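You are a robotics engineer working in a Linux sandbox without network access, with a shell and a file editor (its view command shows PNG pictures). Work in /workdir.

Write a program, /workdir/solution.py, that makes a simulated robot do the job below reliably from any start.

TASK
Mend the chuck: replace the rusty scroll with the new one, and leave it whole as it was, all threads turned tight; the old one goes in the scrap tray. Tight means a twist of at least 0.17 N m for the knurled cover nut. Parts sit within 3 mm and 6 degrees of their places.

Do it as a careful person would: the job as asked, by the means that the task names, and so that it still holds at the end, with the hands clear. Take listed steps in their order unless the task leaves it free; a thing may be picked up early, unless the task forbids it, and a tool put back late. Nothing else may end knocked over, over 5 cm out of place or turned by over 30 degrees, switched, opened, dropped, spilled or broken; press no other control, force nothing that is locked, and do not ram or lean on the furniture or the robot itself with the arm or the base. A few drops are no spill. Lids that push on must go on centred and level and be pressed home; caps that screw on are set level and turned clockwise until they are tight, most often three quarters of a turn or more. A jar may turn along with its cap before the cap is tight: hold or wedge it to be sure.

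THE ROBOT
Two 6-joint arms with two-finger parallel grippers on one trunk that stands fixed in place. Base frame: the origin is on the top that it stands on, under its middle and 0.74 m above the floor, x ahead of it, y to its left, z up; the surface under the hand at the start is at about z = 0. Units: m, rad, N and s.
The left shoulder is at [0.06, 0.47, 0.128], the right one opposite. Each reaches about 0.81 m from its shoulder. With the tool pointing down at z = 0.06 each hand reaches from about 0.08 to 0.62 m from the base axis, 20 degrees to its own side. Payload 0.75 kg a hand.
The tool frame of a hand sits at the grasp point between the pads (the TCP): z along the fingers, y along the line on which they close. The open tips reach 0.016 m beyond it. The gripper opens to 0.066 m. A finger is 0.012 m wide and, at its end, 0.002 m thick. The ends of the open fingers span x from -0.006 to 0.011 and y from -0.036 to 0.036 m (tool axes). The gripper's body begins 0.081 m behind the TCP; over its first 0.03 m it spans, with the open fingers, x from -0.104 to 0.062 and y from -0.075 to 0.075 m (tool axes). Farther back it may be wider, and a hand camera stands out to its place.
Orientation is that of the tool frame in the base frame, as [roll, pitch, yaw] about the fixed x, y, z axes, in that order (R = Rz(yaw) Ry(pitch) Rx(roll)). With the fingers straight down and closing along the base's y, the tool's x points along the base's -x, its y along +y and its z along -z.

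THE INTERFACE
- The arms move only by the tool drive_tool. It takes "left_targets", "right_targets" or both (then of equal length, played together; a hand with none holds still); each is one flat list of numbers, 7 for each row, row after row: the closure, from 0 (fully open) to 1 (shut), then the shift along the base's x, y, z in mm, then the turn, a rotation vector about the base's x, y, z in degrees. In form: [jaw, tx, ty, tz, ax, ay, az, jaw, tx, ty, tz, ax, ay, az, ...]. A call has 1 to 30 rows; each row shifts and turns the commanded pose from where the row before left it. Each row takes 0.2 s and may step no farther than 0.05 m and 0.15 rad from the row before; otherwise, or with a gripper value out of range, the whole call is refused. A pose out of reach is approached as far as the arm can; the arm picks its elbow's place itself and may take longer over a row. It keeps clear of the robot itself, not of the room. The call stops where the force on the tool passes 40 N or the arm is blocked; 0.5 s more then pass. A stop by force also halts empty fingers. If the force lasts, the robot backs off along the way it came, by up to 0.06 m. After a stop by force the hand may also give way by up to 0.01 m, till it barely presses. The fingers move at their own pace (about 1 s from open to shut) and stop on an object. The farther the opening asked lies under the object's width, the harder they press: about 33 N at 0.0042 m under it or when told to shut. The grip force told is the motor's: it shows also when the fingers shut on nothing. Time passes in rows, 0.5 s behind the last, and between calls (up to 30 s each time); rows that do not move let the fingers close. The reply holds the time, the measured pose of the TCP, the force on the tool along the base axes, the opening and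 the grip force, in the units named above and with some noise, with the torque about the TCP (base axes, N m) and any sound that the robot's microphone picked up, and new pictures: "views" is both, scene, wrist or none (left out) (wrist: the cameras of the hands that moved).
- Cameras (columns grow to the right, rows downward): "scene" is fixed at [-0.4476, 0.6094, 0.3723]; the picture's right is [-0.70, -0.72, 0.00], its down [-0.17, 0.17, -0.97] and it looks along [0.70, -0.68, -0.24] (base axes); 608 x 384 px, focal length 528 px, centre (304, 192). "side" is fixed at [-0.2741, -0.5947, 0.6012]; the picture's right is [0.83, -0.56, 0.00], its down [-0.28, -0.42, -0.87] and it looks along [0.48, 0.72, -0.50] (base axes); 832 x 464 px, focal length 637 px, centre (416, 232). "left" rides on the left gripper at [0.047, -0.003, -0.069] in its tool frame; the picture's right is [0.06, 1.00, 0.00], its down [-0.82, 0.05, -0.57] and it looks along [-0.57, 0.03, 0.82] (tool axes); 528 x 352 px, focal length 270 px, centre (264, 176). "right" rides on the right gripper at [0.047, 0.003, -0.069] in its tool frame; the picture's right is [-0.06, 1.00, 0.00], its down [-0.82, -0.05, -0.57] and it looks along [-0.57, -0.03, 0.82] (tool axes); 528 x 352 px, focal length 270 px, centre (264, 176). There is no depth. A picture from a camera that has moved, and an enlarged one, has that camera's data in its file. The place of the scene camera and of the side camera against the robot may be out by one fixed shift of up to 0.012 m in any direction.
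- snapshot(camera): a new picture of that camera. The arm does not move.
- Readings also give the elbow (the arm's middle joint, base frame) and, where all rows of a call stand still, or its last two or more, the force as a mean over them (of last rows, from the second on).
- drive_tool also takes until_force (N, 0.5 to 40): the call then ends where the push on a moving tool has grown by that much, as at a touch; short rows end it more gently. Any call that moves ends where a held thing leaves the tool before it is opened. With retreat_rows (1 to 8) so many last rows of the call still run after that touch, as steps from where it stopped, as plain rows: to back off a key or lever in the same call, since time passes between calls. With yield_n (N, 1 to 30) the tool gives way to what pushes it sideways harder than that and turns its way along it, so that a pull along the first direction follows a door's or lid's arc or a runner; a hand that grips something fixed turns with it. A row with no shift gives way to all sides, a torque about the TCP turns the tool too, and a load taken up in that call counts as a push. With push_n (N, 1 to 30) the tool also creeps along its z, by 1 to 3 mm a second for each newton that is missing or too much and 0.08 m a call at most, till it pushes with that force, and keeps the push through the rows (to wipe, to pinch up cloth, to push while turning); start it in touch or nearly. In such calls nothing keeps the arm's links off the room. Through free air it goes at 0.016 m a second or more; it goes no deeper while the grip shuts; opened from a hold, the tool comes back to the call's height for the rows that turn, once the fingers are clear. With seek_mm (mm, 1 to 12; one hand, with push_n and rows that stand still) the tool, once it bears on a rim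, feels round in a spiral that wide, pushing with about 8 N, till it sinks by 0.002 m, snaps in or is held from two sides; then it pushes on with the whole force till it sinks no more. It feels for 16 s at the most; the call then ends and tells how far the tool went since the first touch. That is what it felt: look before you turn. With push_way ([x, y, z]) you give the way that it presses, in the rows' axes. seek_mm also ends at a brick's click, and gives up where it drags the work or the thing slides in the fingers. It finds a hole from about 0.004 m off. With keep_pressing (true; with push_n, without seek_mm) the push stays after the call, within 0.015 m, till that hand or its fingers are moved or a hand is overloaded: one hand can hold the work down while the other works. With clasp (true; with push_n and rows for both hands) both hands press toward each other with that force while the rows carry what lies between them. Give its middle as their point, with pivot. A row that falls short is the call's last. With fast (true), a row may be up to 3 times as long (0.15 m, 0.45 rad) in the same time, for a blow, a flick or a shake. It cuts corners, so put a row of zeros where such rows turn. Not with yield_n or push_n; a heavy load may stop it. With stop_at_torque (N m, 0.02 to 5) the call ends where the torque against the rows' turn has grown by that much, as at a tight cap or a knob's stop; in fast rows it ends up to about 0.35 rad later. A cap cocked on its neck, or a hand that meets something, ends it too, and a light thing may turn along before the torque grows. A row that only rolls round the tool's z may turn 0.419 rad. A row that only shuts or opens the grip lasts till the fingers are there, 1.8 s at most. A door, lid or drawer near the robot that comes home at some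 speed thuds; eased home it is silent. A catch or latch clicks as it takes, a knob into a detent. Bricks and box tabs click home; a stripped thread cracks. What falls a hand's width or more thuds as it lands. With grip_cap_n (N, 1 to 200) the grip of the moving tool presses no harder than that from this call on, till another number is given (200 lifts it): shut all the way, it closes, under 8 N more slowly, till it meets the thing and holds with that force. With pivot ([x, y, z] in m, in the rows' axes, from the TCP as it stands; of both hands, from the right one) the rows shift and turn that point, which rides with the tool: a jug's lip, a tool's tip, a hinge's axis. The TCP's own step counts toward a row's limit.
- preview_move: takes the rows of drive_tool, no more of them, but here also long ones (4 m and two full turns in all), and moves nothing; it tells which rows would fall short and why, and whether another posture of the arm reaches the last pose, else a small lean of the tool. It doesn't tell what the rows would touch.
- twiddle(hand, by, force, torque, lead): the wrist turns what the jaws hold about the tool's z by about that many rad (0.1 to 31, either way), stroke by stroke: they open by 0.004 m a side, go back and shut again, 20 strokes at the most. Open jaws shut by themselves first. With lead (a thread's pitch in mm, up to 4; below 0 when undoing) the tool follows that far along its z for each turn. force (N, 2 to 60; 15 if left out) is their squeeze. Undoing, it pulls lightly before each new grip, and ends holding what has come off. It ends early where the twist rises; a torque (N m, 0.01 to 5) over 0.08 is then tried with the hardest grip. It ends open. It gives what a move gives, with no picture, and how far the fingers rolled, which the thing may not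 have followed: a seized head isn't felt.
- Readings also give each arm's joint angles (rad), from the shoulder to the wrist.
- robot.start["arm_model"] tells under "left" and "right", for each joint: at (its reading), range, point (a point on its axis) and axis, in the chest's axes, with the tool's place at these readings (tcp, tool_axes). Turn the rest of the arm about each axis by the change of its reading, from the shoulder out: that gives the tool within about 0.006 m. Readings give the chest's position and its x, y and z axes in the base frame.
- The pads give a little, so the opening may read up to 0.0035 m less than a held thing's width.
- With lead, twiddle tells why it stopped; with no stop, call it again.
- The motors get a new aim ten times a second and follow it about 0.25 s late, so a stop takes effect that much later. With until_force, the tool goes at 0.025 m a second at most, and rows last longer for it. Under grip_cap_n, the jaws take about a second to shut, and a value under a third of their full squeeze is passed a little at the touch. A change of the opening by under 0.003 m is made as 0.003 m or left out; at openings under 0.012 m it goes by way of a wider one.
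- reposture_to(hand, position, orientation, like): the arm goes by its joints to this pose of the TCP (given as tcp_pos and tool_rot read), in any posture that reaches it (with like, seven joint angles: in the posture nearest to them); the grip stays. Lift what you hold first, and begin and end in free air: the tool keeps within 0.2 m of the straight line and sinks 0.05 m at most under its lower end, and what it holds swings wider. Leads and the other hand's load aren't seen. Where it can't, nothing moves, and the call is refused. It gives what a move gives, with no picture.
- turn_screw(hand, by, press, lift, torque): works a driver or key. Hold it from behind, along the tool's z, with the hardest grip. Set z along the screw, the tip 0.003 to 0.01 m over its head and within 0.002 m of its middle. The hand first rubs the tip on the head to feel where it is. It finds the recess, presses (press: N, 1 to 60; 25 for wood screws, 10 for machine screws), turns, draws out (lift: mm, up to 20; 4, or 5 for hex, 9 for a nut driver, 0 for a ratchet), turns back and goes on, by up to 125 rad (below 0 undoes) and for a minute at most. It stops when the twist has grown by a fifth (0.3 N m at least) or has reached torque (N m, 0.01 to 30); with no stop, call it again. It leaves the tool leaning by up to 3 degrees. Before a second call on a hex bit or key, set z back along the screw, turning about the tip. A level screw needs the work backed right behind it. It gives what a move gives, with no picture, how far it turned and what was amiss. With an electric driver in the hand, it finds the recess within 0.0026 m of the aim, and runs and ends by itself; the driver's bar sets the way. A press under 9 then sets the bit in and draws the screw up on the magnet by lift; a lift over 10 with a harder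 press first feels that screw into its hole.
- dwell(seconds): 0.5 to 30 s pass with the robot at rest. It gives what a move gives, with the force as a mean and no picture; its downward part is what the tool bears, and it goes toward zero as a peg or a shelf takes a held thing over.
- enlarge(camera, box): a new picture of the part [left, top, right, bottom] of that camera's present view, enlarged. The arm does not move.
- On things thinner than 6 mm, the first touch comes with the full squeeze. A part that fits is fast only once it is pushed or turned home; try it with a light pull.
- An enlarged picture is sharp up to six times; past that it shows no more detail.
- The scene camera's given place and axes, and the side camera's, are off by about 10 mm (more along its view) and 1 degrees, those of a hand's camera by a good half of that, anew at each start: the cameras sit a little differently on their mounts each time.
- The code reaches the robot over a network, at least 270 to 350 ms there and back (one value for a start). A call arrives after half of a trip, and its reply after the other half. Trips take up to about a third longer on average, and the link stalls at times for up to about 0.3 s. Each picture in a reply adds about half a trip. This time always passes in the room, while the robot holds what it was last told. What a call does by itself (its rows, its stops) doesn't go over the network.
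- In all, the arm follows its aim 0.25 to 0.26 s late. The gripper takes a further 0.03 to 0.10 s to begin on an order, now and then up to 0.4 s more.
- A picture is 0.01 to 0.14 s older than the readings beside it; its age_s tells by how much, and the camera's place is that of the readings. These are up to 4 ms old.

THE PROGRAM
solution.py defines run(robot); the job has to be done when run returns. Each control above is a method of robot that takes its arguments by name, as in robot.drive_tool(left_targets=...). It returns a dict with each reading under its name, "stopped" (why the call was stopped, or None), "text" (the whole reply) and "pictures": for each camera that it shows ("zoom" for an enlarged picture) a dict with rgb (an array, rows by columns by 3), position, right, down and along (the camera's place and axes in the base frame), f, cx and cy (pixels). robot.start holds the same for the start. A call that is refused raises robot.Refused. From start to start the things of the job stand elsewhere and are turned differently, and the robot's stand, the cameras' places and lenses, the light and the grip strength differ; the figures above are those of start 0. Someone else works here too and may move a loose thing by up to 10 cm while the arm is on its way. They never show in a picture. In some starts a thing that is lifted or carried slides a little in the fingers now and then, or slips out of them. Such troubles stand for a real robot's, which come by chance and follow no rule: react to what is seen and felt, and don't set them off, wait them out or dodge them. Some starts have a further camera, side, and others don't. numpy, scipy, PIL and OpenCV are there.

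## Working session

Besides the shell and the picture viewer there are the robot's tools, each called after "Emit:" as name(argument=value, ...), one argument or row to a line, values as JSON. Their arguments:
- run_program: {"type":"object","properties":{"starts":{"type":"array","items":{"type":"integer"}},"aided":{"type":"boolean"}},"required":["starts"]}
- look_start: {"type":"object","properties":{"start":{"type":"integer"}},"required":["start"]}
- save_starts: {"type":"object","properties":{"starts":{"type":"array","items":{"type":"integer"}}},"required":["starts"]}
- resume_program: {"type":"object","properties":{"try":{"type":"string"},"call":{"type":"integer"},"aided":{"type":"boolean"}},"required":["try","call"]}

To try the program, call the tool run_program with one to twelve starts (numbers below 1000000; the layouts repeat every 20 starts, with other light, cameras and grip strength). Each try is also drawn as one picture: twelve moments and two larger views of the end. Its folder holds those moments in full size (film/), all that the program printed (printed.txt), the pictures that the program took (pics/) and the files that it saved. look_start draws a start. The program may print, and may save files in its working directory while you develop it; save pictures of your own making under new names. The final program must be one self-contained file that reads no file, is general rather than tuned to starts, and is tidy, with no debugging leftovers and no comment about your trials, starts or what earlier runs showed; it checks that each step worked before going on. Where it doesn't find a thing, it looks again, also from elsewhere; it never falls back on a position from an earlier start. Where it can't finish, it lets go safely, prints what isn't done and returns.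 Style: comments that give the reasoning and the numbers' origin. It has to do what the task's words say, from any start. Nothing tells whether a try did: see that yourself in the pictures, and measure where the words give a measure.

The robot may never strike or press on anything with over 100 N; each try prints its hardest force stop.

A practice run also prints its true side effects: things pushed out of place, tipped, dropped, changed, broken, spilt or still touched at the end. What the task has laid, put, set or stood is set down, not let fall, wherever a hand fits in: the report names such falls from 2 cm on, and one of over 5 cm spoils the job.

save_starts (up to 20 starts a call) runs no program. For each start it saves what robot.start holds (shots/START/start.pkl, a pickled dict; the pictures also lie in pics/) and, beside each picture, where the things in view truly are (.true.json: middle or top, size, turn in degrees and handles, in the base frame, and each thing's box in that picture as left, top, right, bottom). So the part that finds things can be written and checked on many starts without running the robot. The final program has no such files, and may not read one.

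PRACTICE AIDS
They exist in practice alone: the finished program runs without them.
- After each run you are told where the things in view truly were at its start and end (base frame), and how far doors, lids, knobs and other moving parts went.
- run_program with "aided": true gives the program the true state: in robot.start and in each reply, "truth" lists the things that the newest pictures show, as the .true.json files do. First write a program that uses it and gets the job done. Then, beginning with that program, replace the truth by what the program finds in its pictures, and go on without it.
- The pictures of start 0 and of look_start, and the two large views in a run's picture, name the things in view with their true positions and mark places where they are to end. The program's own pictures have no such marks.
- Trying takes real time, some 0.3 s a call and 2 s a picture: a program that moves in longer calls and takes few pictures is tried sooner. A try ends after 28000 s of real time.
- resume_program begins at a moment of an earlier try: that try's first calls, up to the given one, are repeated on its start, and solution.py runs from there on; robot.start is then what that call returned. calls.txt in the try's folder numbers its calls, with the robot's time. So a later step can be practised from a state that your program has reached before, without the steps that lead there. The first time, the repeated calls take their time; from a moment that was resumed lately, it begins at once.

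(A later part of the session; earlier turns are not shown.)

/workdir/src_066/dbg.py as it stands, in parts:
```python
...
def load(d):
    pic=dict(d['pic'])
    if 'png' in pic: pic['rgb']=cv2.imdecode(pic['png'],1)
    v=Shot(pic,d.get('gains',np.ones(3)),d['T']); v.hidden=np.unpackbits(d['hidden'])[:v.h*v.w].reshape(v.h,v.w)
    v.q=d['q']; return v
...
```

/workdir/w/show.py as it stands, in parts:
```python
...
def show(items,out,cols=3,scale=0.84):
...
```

View /workdir/runs/067_start1021/film.png

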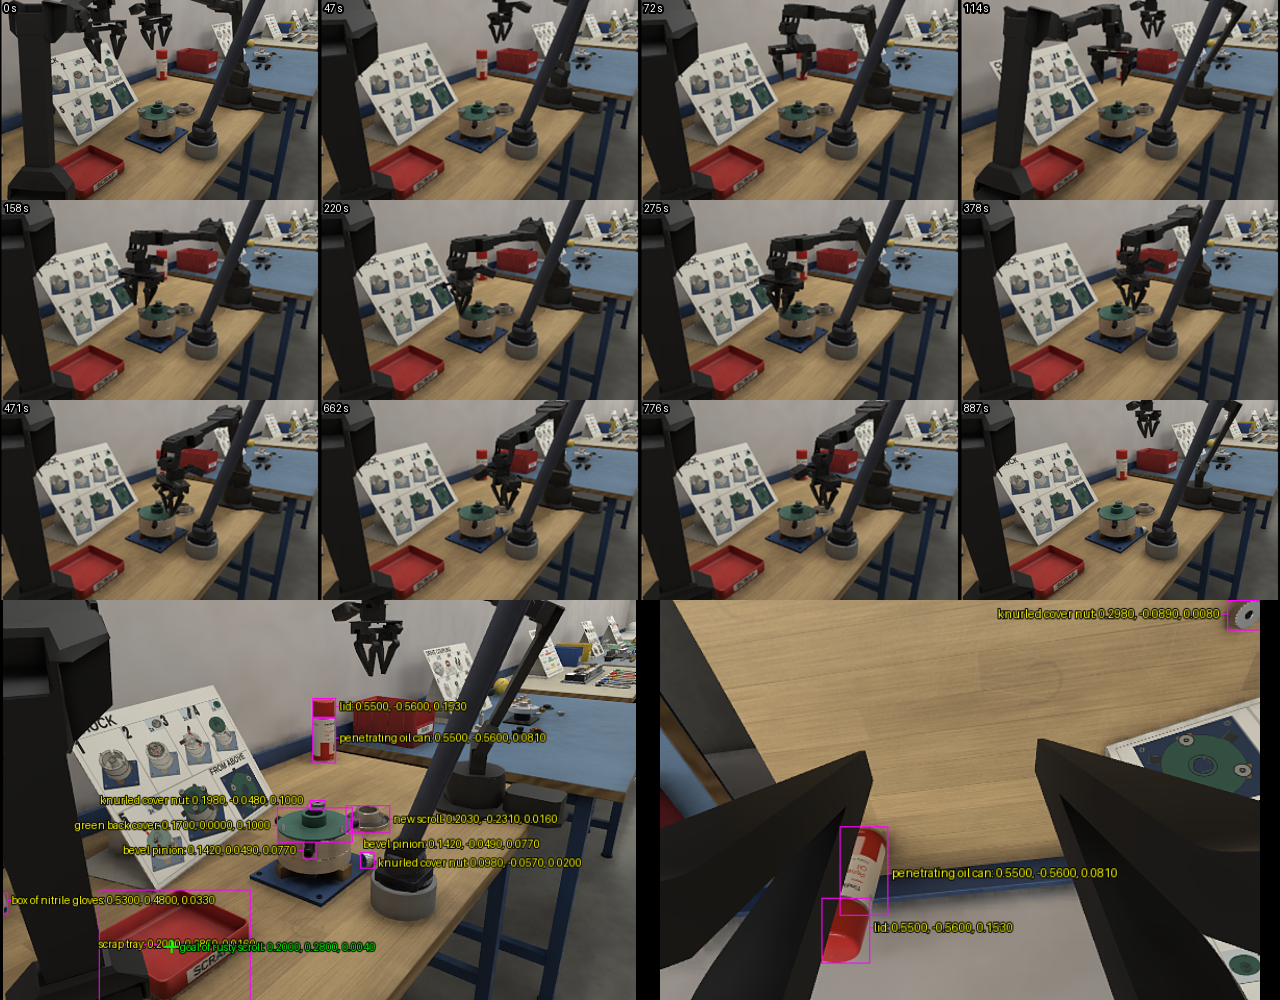

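View /workdir/runs/067_start1032/film.png

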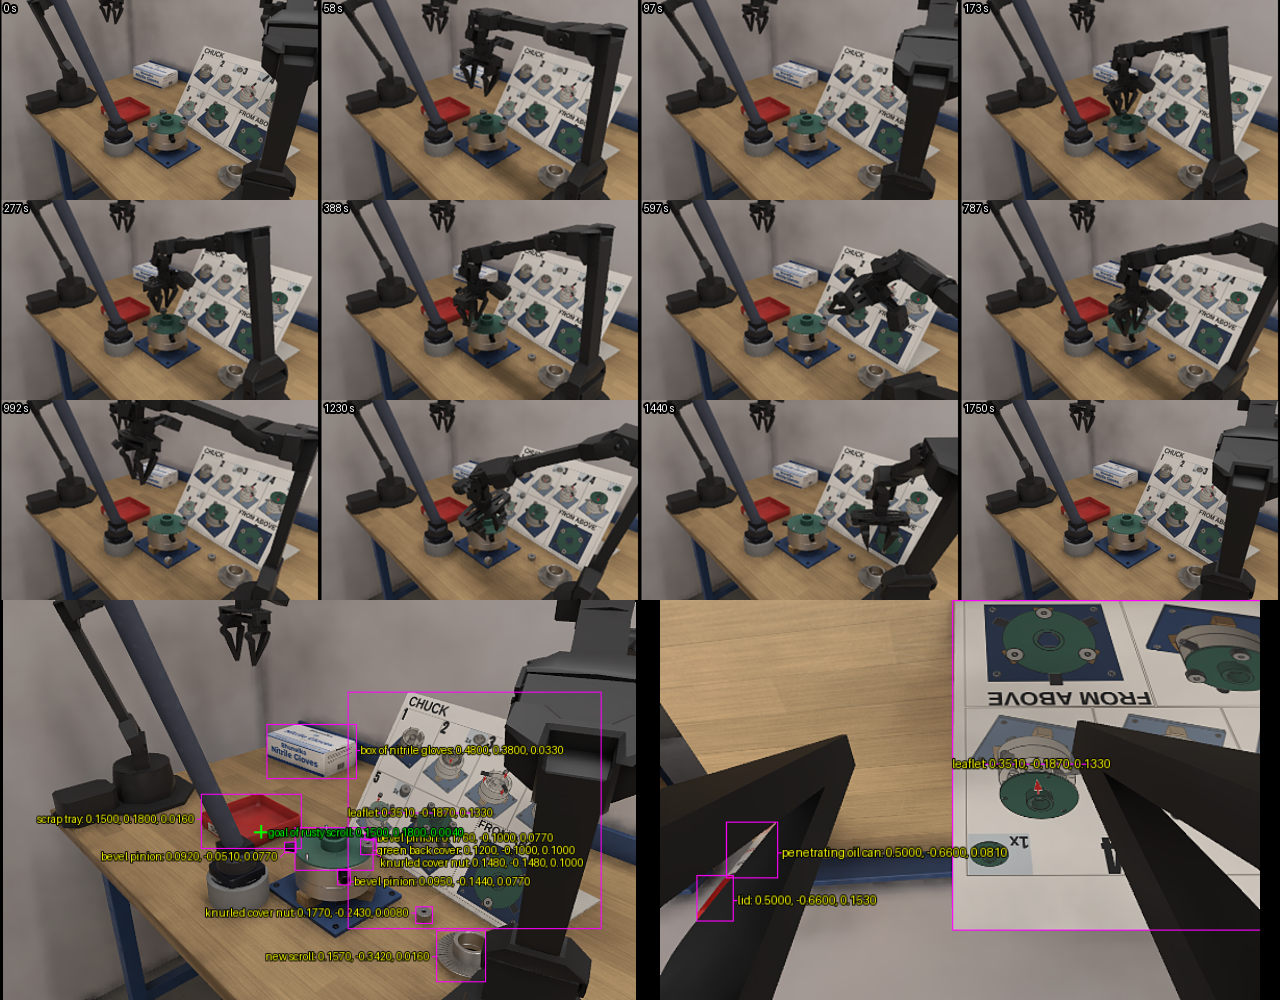

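```bash
cd /workdir && cat > w/pics.py <<'EOF'
import glob,json,cv2,numpy as np,re,sys
run=sys.argv[1]; lo,hi=int(sys.argv[2]),int(sys.argv[3]); step=int(sys.argv[4]) if len(sys.argv)>4 else 1
fs=sorted(glob.glob(f'/workdir/runs/{run}/pics/*.png'),key=lambda f:int(re.findall(r'/(\d+)_[a-z]+\.png',f)[0]))
ims=[]
for f in fs:
    n=int(re.findall(r'/(\d+)_[a-z]+\.png',f)[0])
    if lo<=n<=hi:
        j=json.load(open(f[:-4]+'.json')); im=cv2.resize(cv2.imread(f),(528,352))
        cv2.putText(im,f'{n} {np.round(np.array(j["position"])*1000).astype(int).tolist()}',(5,22),0,0.75,(0,255,255),2); ims.append(cv2.resize(im,None,fx=0.62,fy=0.62,interpolation=cv2.INTER_AREA))
ims=ims[::step][:24]
while len(ims)%4: ims.append(ims[0]*0)
cv2.imwrite(sys.argv[5] if len(sys.argv)>5 else '/workdir/w/show.png',np.vstack([np.hstack(ims[i:i+4]) for i in range(0,len(ims),4)]))
EOF
python3 w/pics.py 067_start1021 317 470 1 w/show.png; ls runs/067_start1032/pics | grep png | sort -n | tr '\n' ' '; python3 w/pics.py 067_start1032 300 800 2 w/show2.png; cat src/d_arm.py | sed -n 95,365p
```

```text
000_left.png 000_right.png 000_scene.png 000_side.png 004_right.png 007_right.png 010_right.png 014_zoom.png 016_right.png 020_zoom.png 022_right.png 025_right.png 028_right.png 031_right.png 034_right.png 036_right.png 039_right.png 042_right.png 044_right.png 050_right.png 054_left.png 057_zoom.png 061_zoom.png 065_left.png 066_left.png 068_left.png 071_left.png 074_left.png 076_left.png 079_left.png 182_zoom.png 186_zoom.png 297_zoom.png 304_right.png 308_right.png 319_right.png 323_right.png 327_right.png 338_right.png 341_right.png 346_right.png 357_right.png 360_right.png 366_right.png 369_right.png 376_right.png 387_right.png 396_right.png 401_right.png 405_right.png 410_right.png 419_right.png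 422_right.png 428_right.png 431_right.png 436_right.png 442_right.png 446_right.png 452_right.png 456_right.png 460_right.png 465_right.png 469_right.png 474_right.png 478_right.png 498_right.png 502_right.png 505_right.png 508_right.png 513_right.png 519_right.png 525_right.png 534_right.png 545_right.png 560_right.png 570_right.png 574_right.png 578_right.png 589_right.png 593_right.png 597_right.png 600_right.png 605_right.png 609_right.png 615_right.png 620_right.png 625_right.png 628_right.png 632_right.png 637_right.png 641_right.png 644_right.png 648_right.png 651_right.png 656_right.png 661_right.png 664_right.png 667_right.png 671_right.png 674_right.png     ROLL = np.eye(6)[5]             # the last joint alone

    def __init__(self, robot, side):
        self.robot, self.side = robot, side
        self.chain = Chain(robot.start, side)
        self.shoulder = self.chain.points[0] * [1, 1, 0]
        self.errors, self.gains = np.zeros(15), np.ones(3)
        self.sightings, self.finger_sightings = [], []
        self.closure = 0.0
        self.slack = np.zeros(6)                # where the commands stand within the joints' play
        self.strain = np.zeros(6)               # how far they have gone past it since the hand was last free
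        self.load, self.held = None, None       # the part in the fingers and its pose in the tool frame
        self.take(robot.start)
        picture = robot.start['pictures'][side]
        axes = Rotation.from_matrix(np.array([picture['right'], picture['down'], picture['along']]).T).as_matrix()
        self.nominal_mount = inv(self.chain.forward(self.q)[0]) @ rigid(axes, picture['position'])

    def take(self, reply):
        """Keep a reply's readings. Joint angles and pose are rounded apart, so fusing them gains a digit."""
        def get(name):
            return reply[f'{self.side}_{name}']
        q = np.array(get('joint angles'))[Chain.JOINTS]
        T, J = self.chain.forward(q)
        told = rigid(Rotation.from_euler('xyz', get('tool_rot')).as_matrix(), get('tcp_pos'))
        w = np.array([6, 6, 6, 1, 1, 1.0])          # places are told to 0.1 mm, angles to 1 mrad
        self.q = q + np.linalg.lstsq(np.vstack([J * w[:, None], np.eye(6)]),
                                     np.r_[gap(T, told) * w, np.zeros(6)], rcond=None)[0]
        self.width, self.grip = get('gripper_width'), get('gripper_force')
        self.force = np.array(reply.get(f'{self.side}_mean force', get('ft_force')))
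        self.torque = np.array(get('torque'))

    # Calibration: the fingers in the picture tie the camera to the tool, and the chuck ties it to the table.

    def tool_at(self, q, errors=None):
        errors = self.errors if errors is None else errors
        return shifted(self.chain.forward(q + errors[:6])[0], errors[12:])

    def mount_at(self, errors):
        return nudged(self.nominal_mount, errors[6:12])

    @property
    def tool(self):
        return self.tool_at(self.q)

    @property
    def mount(self):
        return self.mount_at(self.errors)

    def calibrate(self):
        """Find the errors that explain all sightings best."""
        def misfit(x):
            errors = x * self.SPREAD
            mount = self.mount_at(errors)
            chuck = [w @ gap(self.tool_at(q, errors) @ mount @ seen, truly) for q, seen, truly, w in self.sightings]
            fingers = [w @ gap(mount @ seen, np.eye(4)) for seen, w in self.finger_sightings]
            return np.concatenate([x, *chuck, *fingers])
        self.errors = least_squares(misfit, self.errors / self.SPREAD, method='lm').x * self.SPREAD

    @staticmethod
    def weight(fit, floor):
        """A fit's weight, from its own covariance (doubled, as neighbouring edges err alike) and a floor."""
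        covariance = 2 * inv(fit.info + np.diag([1e2] * 3 + [1.0] * 3)) + floor
        return np.linalg.cholesky(inv(covariance)).T

    def add_sighting(self, shot, fit, truly):
        """Calibrate by a fit of something that truly has this pose. Each joint may be 0.6 mrad off its reading."""
        J = self.chain.forward(shot.q)[1]
        J[:3] += np.cross(J[3:].T, truly[:3, 3] - self.tool_at(shot.q)[:3, 3]).T
        floor = J @ J.T * 0.0006 ** 2 + np.diag([0.0001 ** 2] * 3 + [0.001 ** 2] * 3)
        self.sightings.append((shot.q, inv(shot.T) @ fit.T, truly, self.weight(fit, floor)))
        self.calibrate()
        shot.T = self.tool_at(shot.q) @ self.mount

    def sight_fingers(self, width):
        """Calibrate the camera by the fingers at this opening; the first time it may be far off."""
        self.set_jaws(width)
        shot = Shot(self.picture(MIDDLE if width < 0.05 else None), self.gains, self.mount)
        first = not self.finger_sightings
        spread = np.array([0.008 if first else 0.002] * 3 + [0.01] * 3)
        fit = best_fit(shot, finger_outline(self.width), np.eye(4), spread,
                       (40, 28) + COARSE if first else COARSE, tries=12, enough=0.8)
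        if fit.score > 0.6:
            floor = np.diag([0.0001 ** 2] * 3 + [0.003 ** 2] * 3)
            self.finger_sightings.append((inv(shot.T) @ fit.T, self.weight(fit, floor)))
            self.calibrate()
        self.set_jaws(OPEN)

    def balance(self):
        """Set the camera's gains by the wood, whose hue is the commonest on the near half of the table."""
        shot = self.look()
        x, y = np.mgrid[0.04:0.28:0.01, -0.5:0.5:0.01]
        uv = shot.project(np.dstack([x, y, 0 * x]))
        colours = shot.sample(shot.img, uv)[shot.sees(uv)]
        hues = np.diff(np.log(colours + 10))
        alike = abs(hues[:, None] - hues).max(2) < 0.04         # the wood's grain varies by about this much
        self.gains *= WOOD / np.median(colours[alike[alike.sum(1).argmax()]], axis=0)

    def picture(self, box=None):
        if box is None:
            return self.robot.snapshot(camera=self.side)['pictures'][self.side]
        return self.robot.enlarge(camera=self.side, box=box)['pictures']['zoom']

    def look(self, box=None):
        """A shot from the hand's camera with the fingers masked out; it keeps the joint angles q."""
        shot = Shot(self.picture(box), self.gains, self.tool @ self.mount)
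        shot.q = self.q
        for finger in on_both_fingers(FINGER_HULL, self.width):
            shot.hide(apply(self.tool, finger))
        return shot

    # Reach

    def joints_for(self, T, near):
        """The joint readings, near these, at which the tool stands at T."""
        return self.chain.inverse(shifted(T, -self.errors[12:]), near + self.errors[:6]) - self.errors[:6]

    def outward(self, p):
        """The direction from the shoulder to this point."""
        return math.atan2(*(p - self.shoulder)[1::-1])

    def reaches(self, T):
        """Whether the tool gets to T with the elbow up and bent, the wrist near its plane and all joints in range."""
        waist = wrap(self.outward(T[:3, 3]) - self.outward(self.tool[:3, 3]) + self.q[0])
        q = np.array([waist, 0.2, 1.3, 0, 1.5, 0])          # a posture with the tool down, at half reach
        q[5] = twist(self.tool_at(q), T)
        q = self.joints_for(T, q)
        q[5] = wrap(q[5])
        low, high = self.chain.limits.T
        return (norm(gap(self.tool_at(q), T)) < 1e-3 and q[2] > 0.4 and abs(q[3]) < 1
                and (q > low + 0.08).all() and (q < high - 0.08).all())

    def within_reach(self, T, pivot=None, most=0.6):
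        """T, or T leant outward about the pivot by as little as brings it within reach; None if nothing does."""
        pivot = T[:3, 3] if pivot is None else pivot
        across = np.cross(level(self.outward(T[:3, 3])), UP)
        turns = (turn(across * lean) for lean in np.arange(0, most + 0.01, 0.05))
        return next(filter(self.reaches, (rigid(R, pivot - R @ pivot) @ T for R in turns)), None)

    # Motion. Each of the first four tells whether the robot stopped it.

    def drive(self, steps, **options):
        """Play rows of shift and turn, 30 a call, and watch that the load is still there."""
        for i in range(0, len(steps), 30):
            rows = [float(x) for s in steps[i:i + 30] for x in (self.closure, *(s[:3] * 1000), *np.degrees(s[3:]))]
            reply = self.robot.drive_tool(**{f'{self.side}_targets': rows}, **options)
            self.take(reply)
            if reply['stopped']:        # the command is then set to the measured pose
                self.slack, self.strain = np.clip(-self.SAG, -self.PLAY, self.PLAY), np.zeros(6)
            if self.load and not self.holds(self.load):
                raise Slipped
            if reply['stopped']:
                return True
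        return False

    def follow(self, path, rest=0, **options):
        """Take the joints through these readings and rest for so many rows. A joint that reverses stands still till
        its play is taken up, so its command is sent ahead, but only 0.4 of the play past the middle, lest it overshoot.
        """
        q, slack = self.q, self.slack
        begin = aim = q + self.SAG + slack
        pose, rows = self.chain.forward(aim)[0], []
        longest = 0.42 if options.get('fast') else 0.145        # a row may turn 0.45 or 0.15 rad and shift 0.05 m
        for step in np.diff([q, *path], axis=0):
            way = np.sign(step) * (abs(step) > 0.0011)          # smaller steps are lost in the readings' rounding
            taken = np.where(way != 0, way * np.maximum(way * slack, 0.4 * self.PLAY), slack)
            aim, slack = aim + step + taken - slack, taken
            row = gap(pose, self.chain.forward(aim)[0])
            pieces = math.ceil(max(norm(row[:3]) / 0.048, norm(row[3:]) / longest, 1e-6))
            row /= pieces
            row[:3] = row[:3].round(4)
            for _ in range(pieces):
                rows.append(row)
                pose = nudged(pose, row)
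        stopped = self.drive(rows + [STILL] * rest, **options)
        if not stopped:
            lead = self.slack + (aim - begin) - (self.q - q)
            self.slack = np.clip(lead, -self.PLAY, self.PLAY)
            self.strain = self.strain + lead - self.slack
        return stopped

    def move(self, *targets, step=0.02, rest=0):
        return self.follow(self.path_to(targets, step), rest)

    def roll(self, angle, step=0.38, **options):
        """Turn the last joint alone, which keeps the fingers on their axis; above 0 is clockwise from behind."""
        n = max(1, math.ceil(abs(angle) / step))
        return self.follow([self.q + self.ROLL * angle * k / n for k in range(1, n + 1)], fast=step > 0.14, **options)

    def path_to(self, targets, step):
        """Joint readings along straight lines through the poses; the last joint goes the way that its range allows."""
        path, q, T = [], self.q, self.tool
        for target in targets:
            spin = twist(T, target)
            T, roll, q = spun(T, spin), q[5], q + self.ROLL * spin
            way = gap(T, target)
            change = np.clip(wrap(self.joints_for(target, q)[5]), *self.chain.limits[5] * 0.99) - roll
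            n = max(1, math.ceil(max(norm(way[:3]) / step, norm(way[3:]) / 0.11, abs(change) / 0.13)))
            for k in range(1, n + 1):
                q = self.joints_for(nudged(T, way * k / n), q)
                path.append(np.r_[q[:5], roll + change * k / n])
            q, T = path[-1], target
        return path

    def rise(self, by):
        self.move(shifted(self.tool, UP * by))

    def settle(self, T, sideways=0.0006, height=0.0015, tries=6):
        """Correct the pose till it is within these bounds of T, but not against something that bears."""
        for _ in range(tries):
            miss = gap(self.tool, T)
            there = norm(miss[:2]) < sideways and abs(miss[2]) < height and norm(miss[3:]) < 0.012
            if there or self.force[2] > TOUCH + 2 or self.move(T):
                return

    def descend(self, T):
        """Come down on T in ever shorter steps, each from the measured pose; False if something is in the way."""
        for above in (0.03, 0.02, 0.012, 0.006, 0.003, 0):
            if above == 0 or above < self.tool[2, 3] - T[2, 3]:
                if self.move(shifted(T, UP * above)) or self.force[2] > BLOCKED:
                    return False
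        self.settle(T, 0.001, 0.002, 5)
        self.strain = np.zeros(6)
        return norm(gap(self.tool, T)[:3]) < 0.004

    def touch(self, T=None, depth=0.0):
        """Go down to T, or straight down, and on by depth, till something bears. Steps of 3 mm add 20 N at most.
        Once a step has stalled, the next ones go straight down, so as not to strain the hand sideways."""
        T, stalls = shifted(self.tool if T is None else T, -UP * depth), 0
        while stalls < 3 and self.force[2] < TOUCH and (high := self.tool[2, 3] - T[2, 3]) > 0.001:
            self.move(shifted(self.tool, -UP * 0.003) if stalls else shifted(T, UP * max(0, high - 0.003)))
            stalls = stalls + 1 if self.tool[2, 3] - T[2, 3] > high - 0.0008 else 0

    def relax(self):
        """Take back what the commands have gained on the blocked joints, or the hand springs aside as it opens."""
        aim = self.q + self.SAG + self.slack
        row = gap(self.chain.forward(aim + self.strain)[0], self.chain.forward(aim - self.slack / 2)[0])
        self.slack, self.strain = self.slack / 2, np.zeros(6)
        self.drive([row / 2] * 2)

    # Grip

    def set_jaws(self, width):
        if width > 0:
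            self.load = None
        self.closure = float(np.clip(1 - width / OPEN, 0, 1))
        self.drive([STILL] * 2)

    def holds(self, part):
        """The grip force also shows on nothing, so the opening must be the part's, within the pads' give."""
        return self.grip > 10 and any(abs(self.width - width) < 0.004 for width in part.kind.widths)

    @property
    def points(self):
        """Points on the underside of the hand and all round its load, in the tool frame."""
        points = hand_points(self.width)
        return np.vstack([points, apply(self.held, self.load.kind.hull)]) if self.load else points

    @property
    def skew(self):
        """By how much the load's z is tipped from the tool's, about the tool's y; a scroll may be either way up."""
        x, _, z = self.held[:3, 2]
        return math.atan(x / -z) if self.load.kind is SCROLL else math.atan2(x, -z)

    @property
    def awkward(self):
        """Whether the load is held too far from the proper way to be put in. With a pinion held 4 mm too near its
        head, the fingers would come down on the chuck's rim."""
        k = self.load.kind
        if k is PINION:
            return self.held[0, 0] > -0.93 or self.held[0, 3] > k.grip[0] + k.pad + 0.004
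        return abs(self.skew) > (0.12 if k is NUT else 0.3)
```

View /workdir/w/show.png

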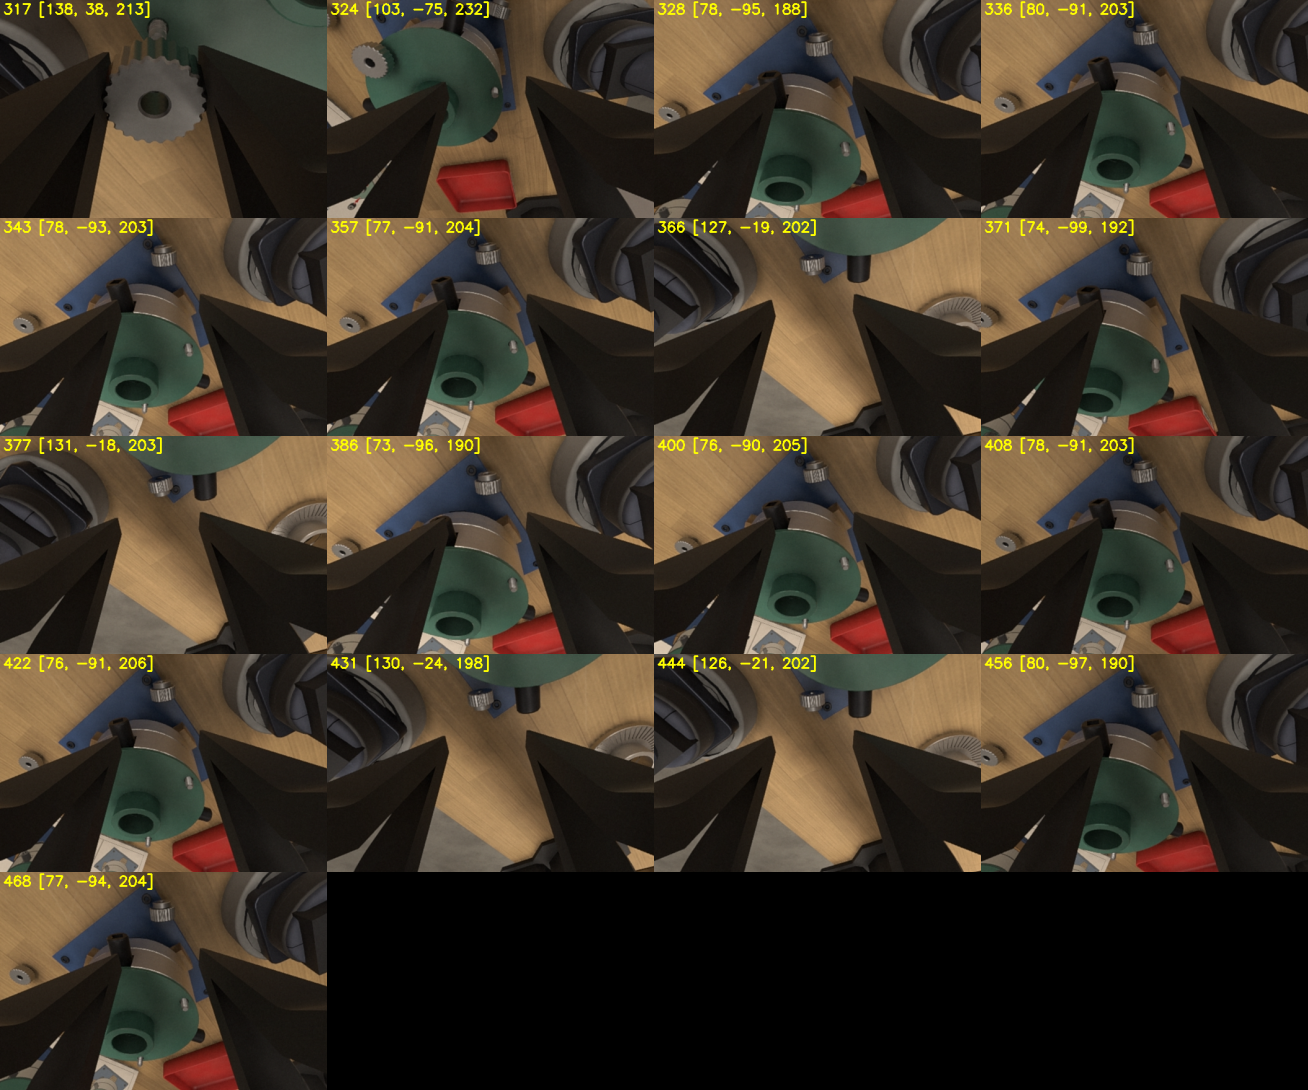

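View /workdir/w/show2.png

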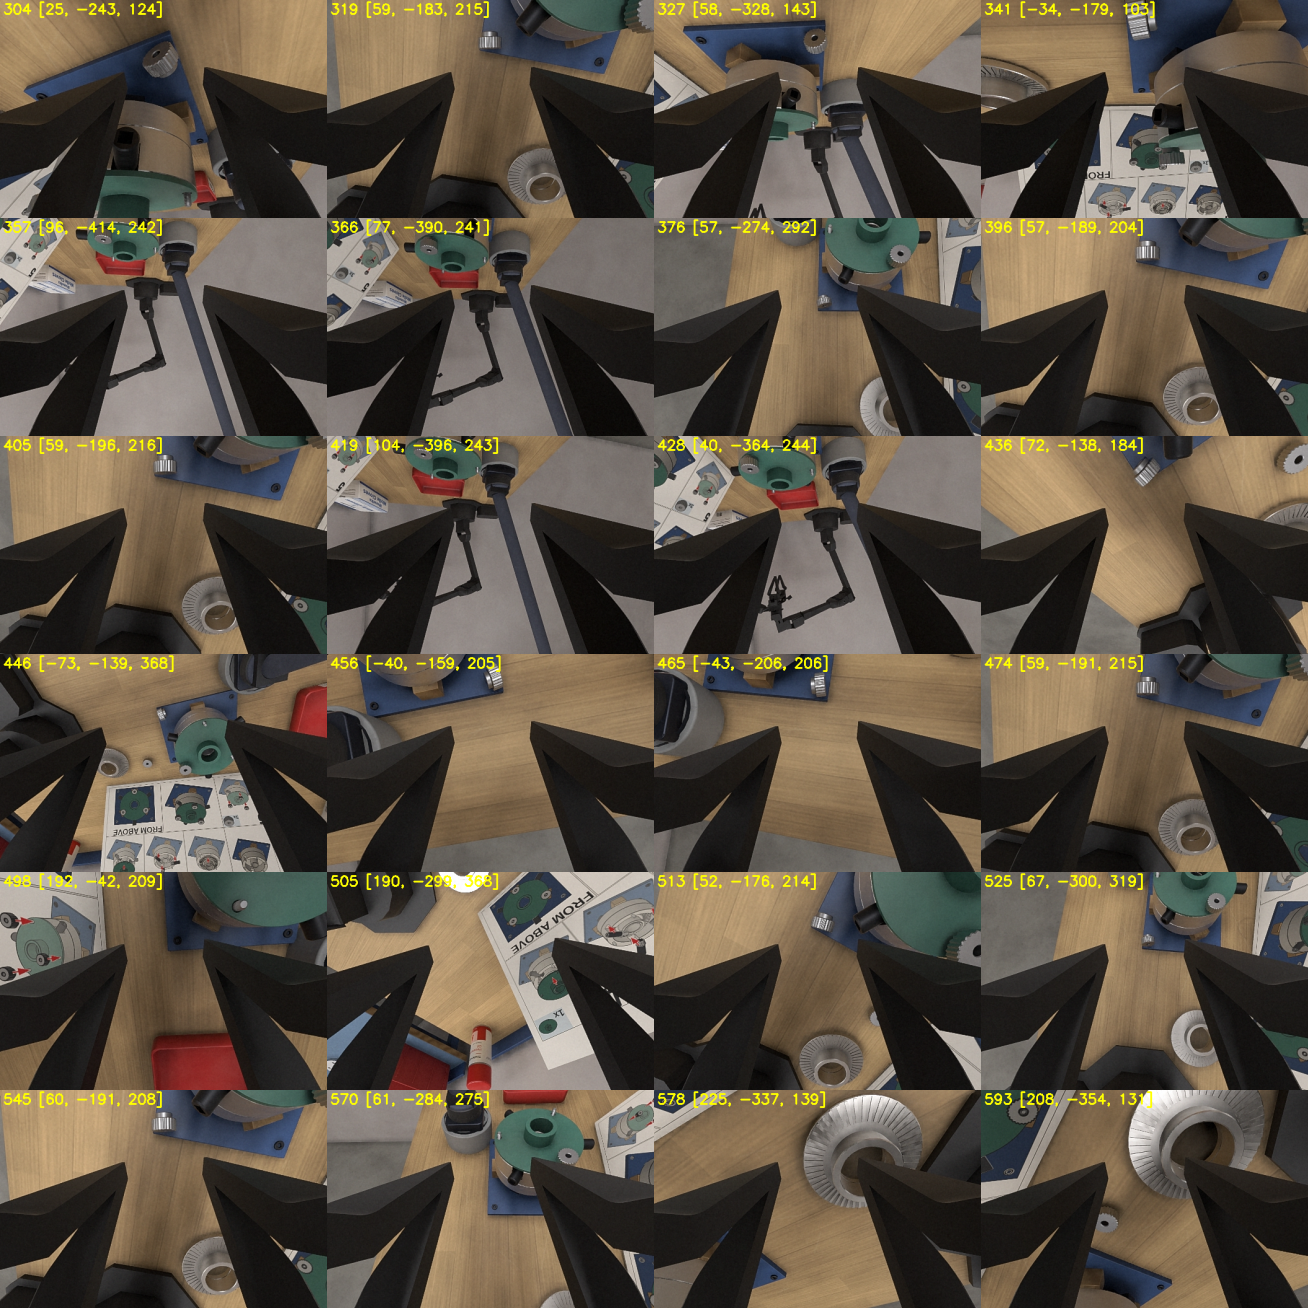

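Emit:
save_starts(
  starts=[1021,1032],
)

```text
shots/1021: start.pkl, pics/000_scene.true.json, pics/000_right.true.json, pics/000_left.true.json, pics/000_side.true.json
shots/1032: start.pkl, pics/000_scene.true.json, pics/000_right.true.json, pics/000_left.true.json, pics/000_side.true.json
```

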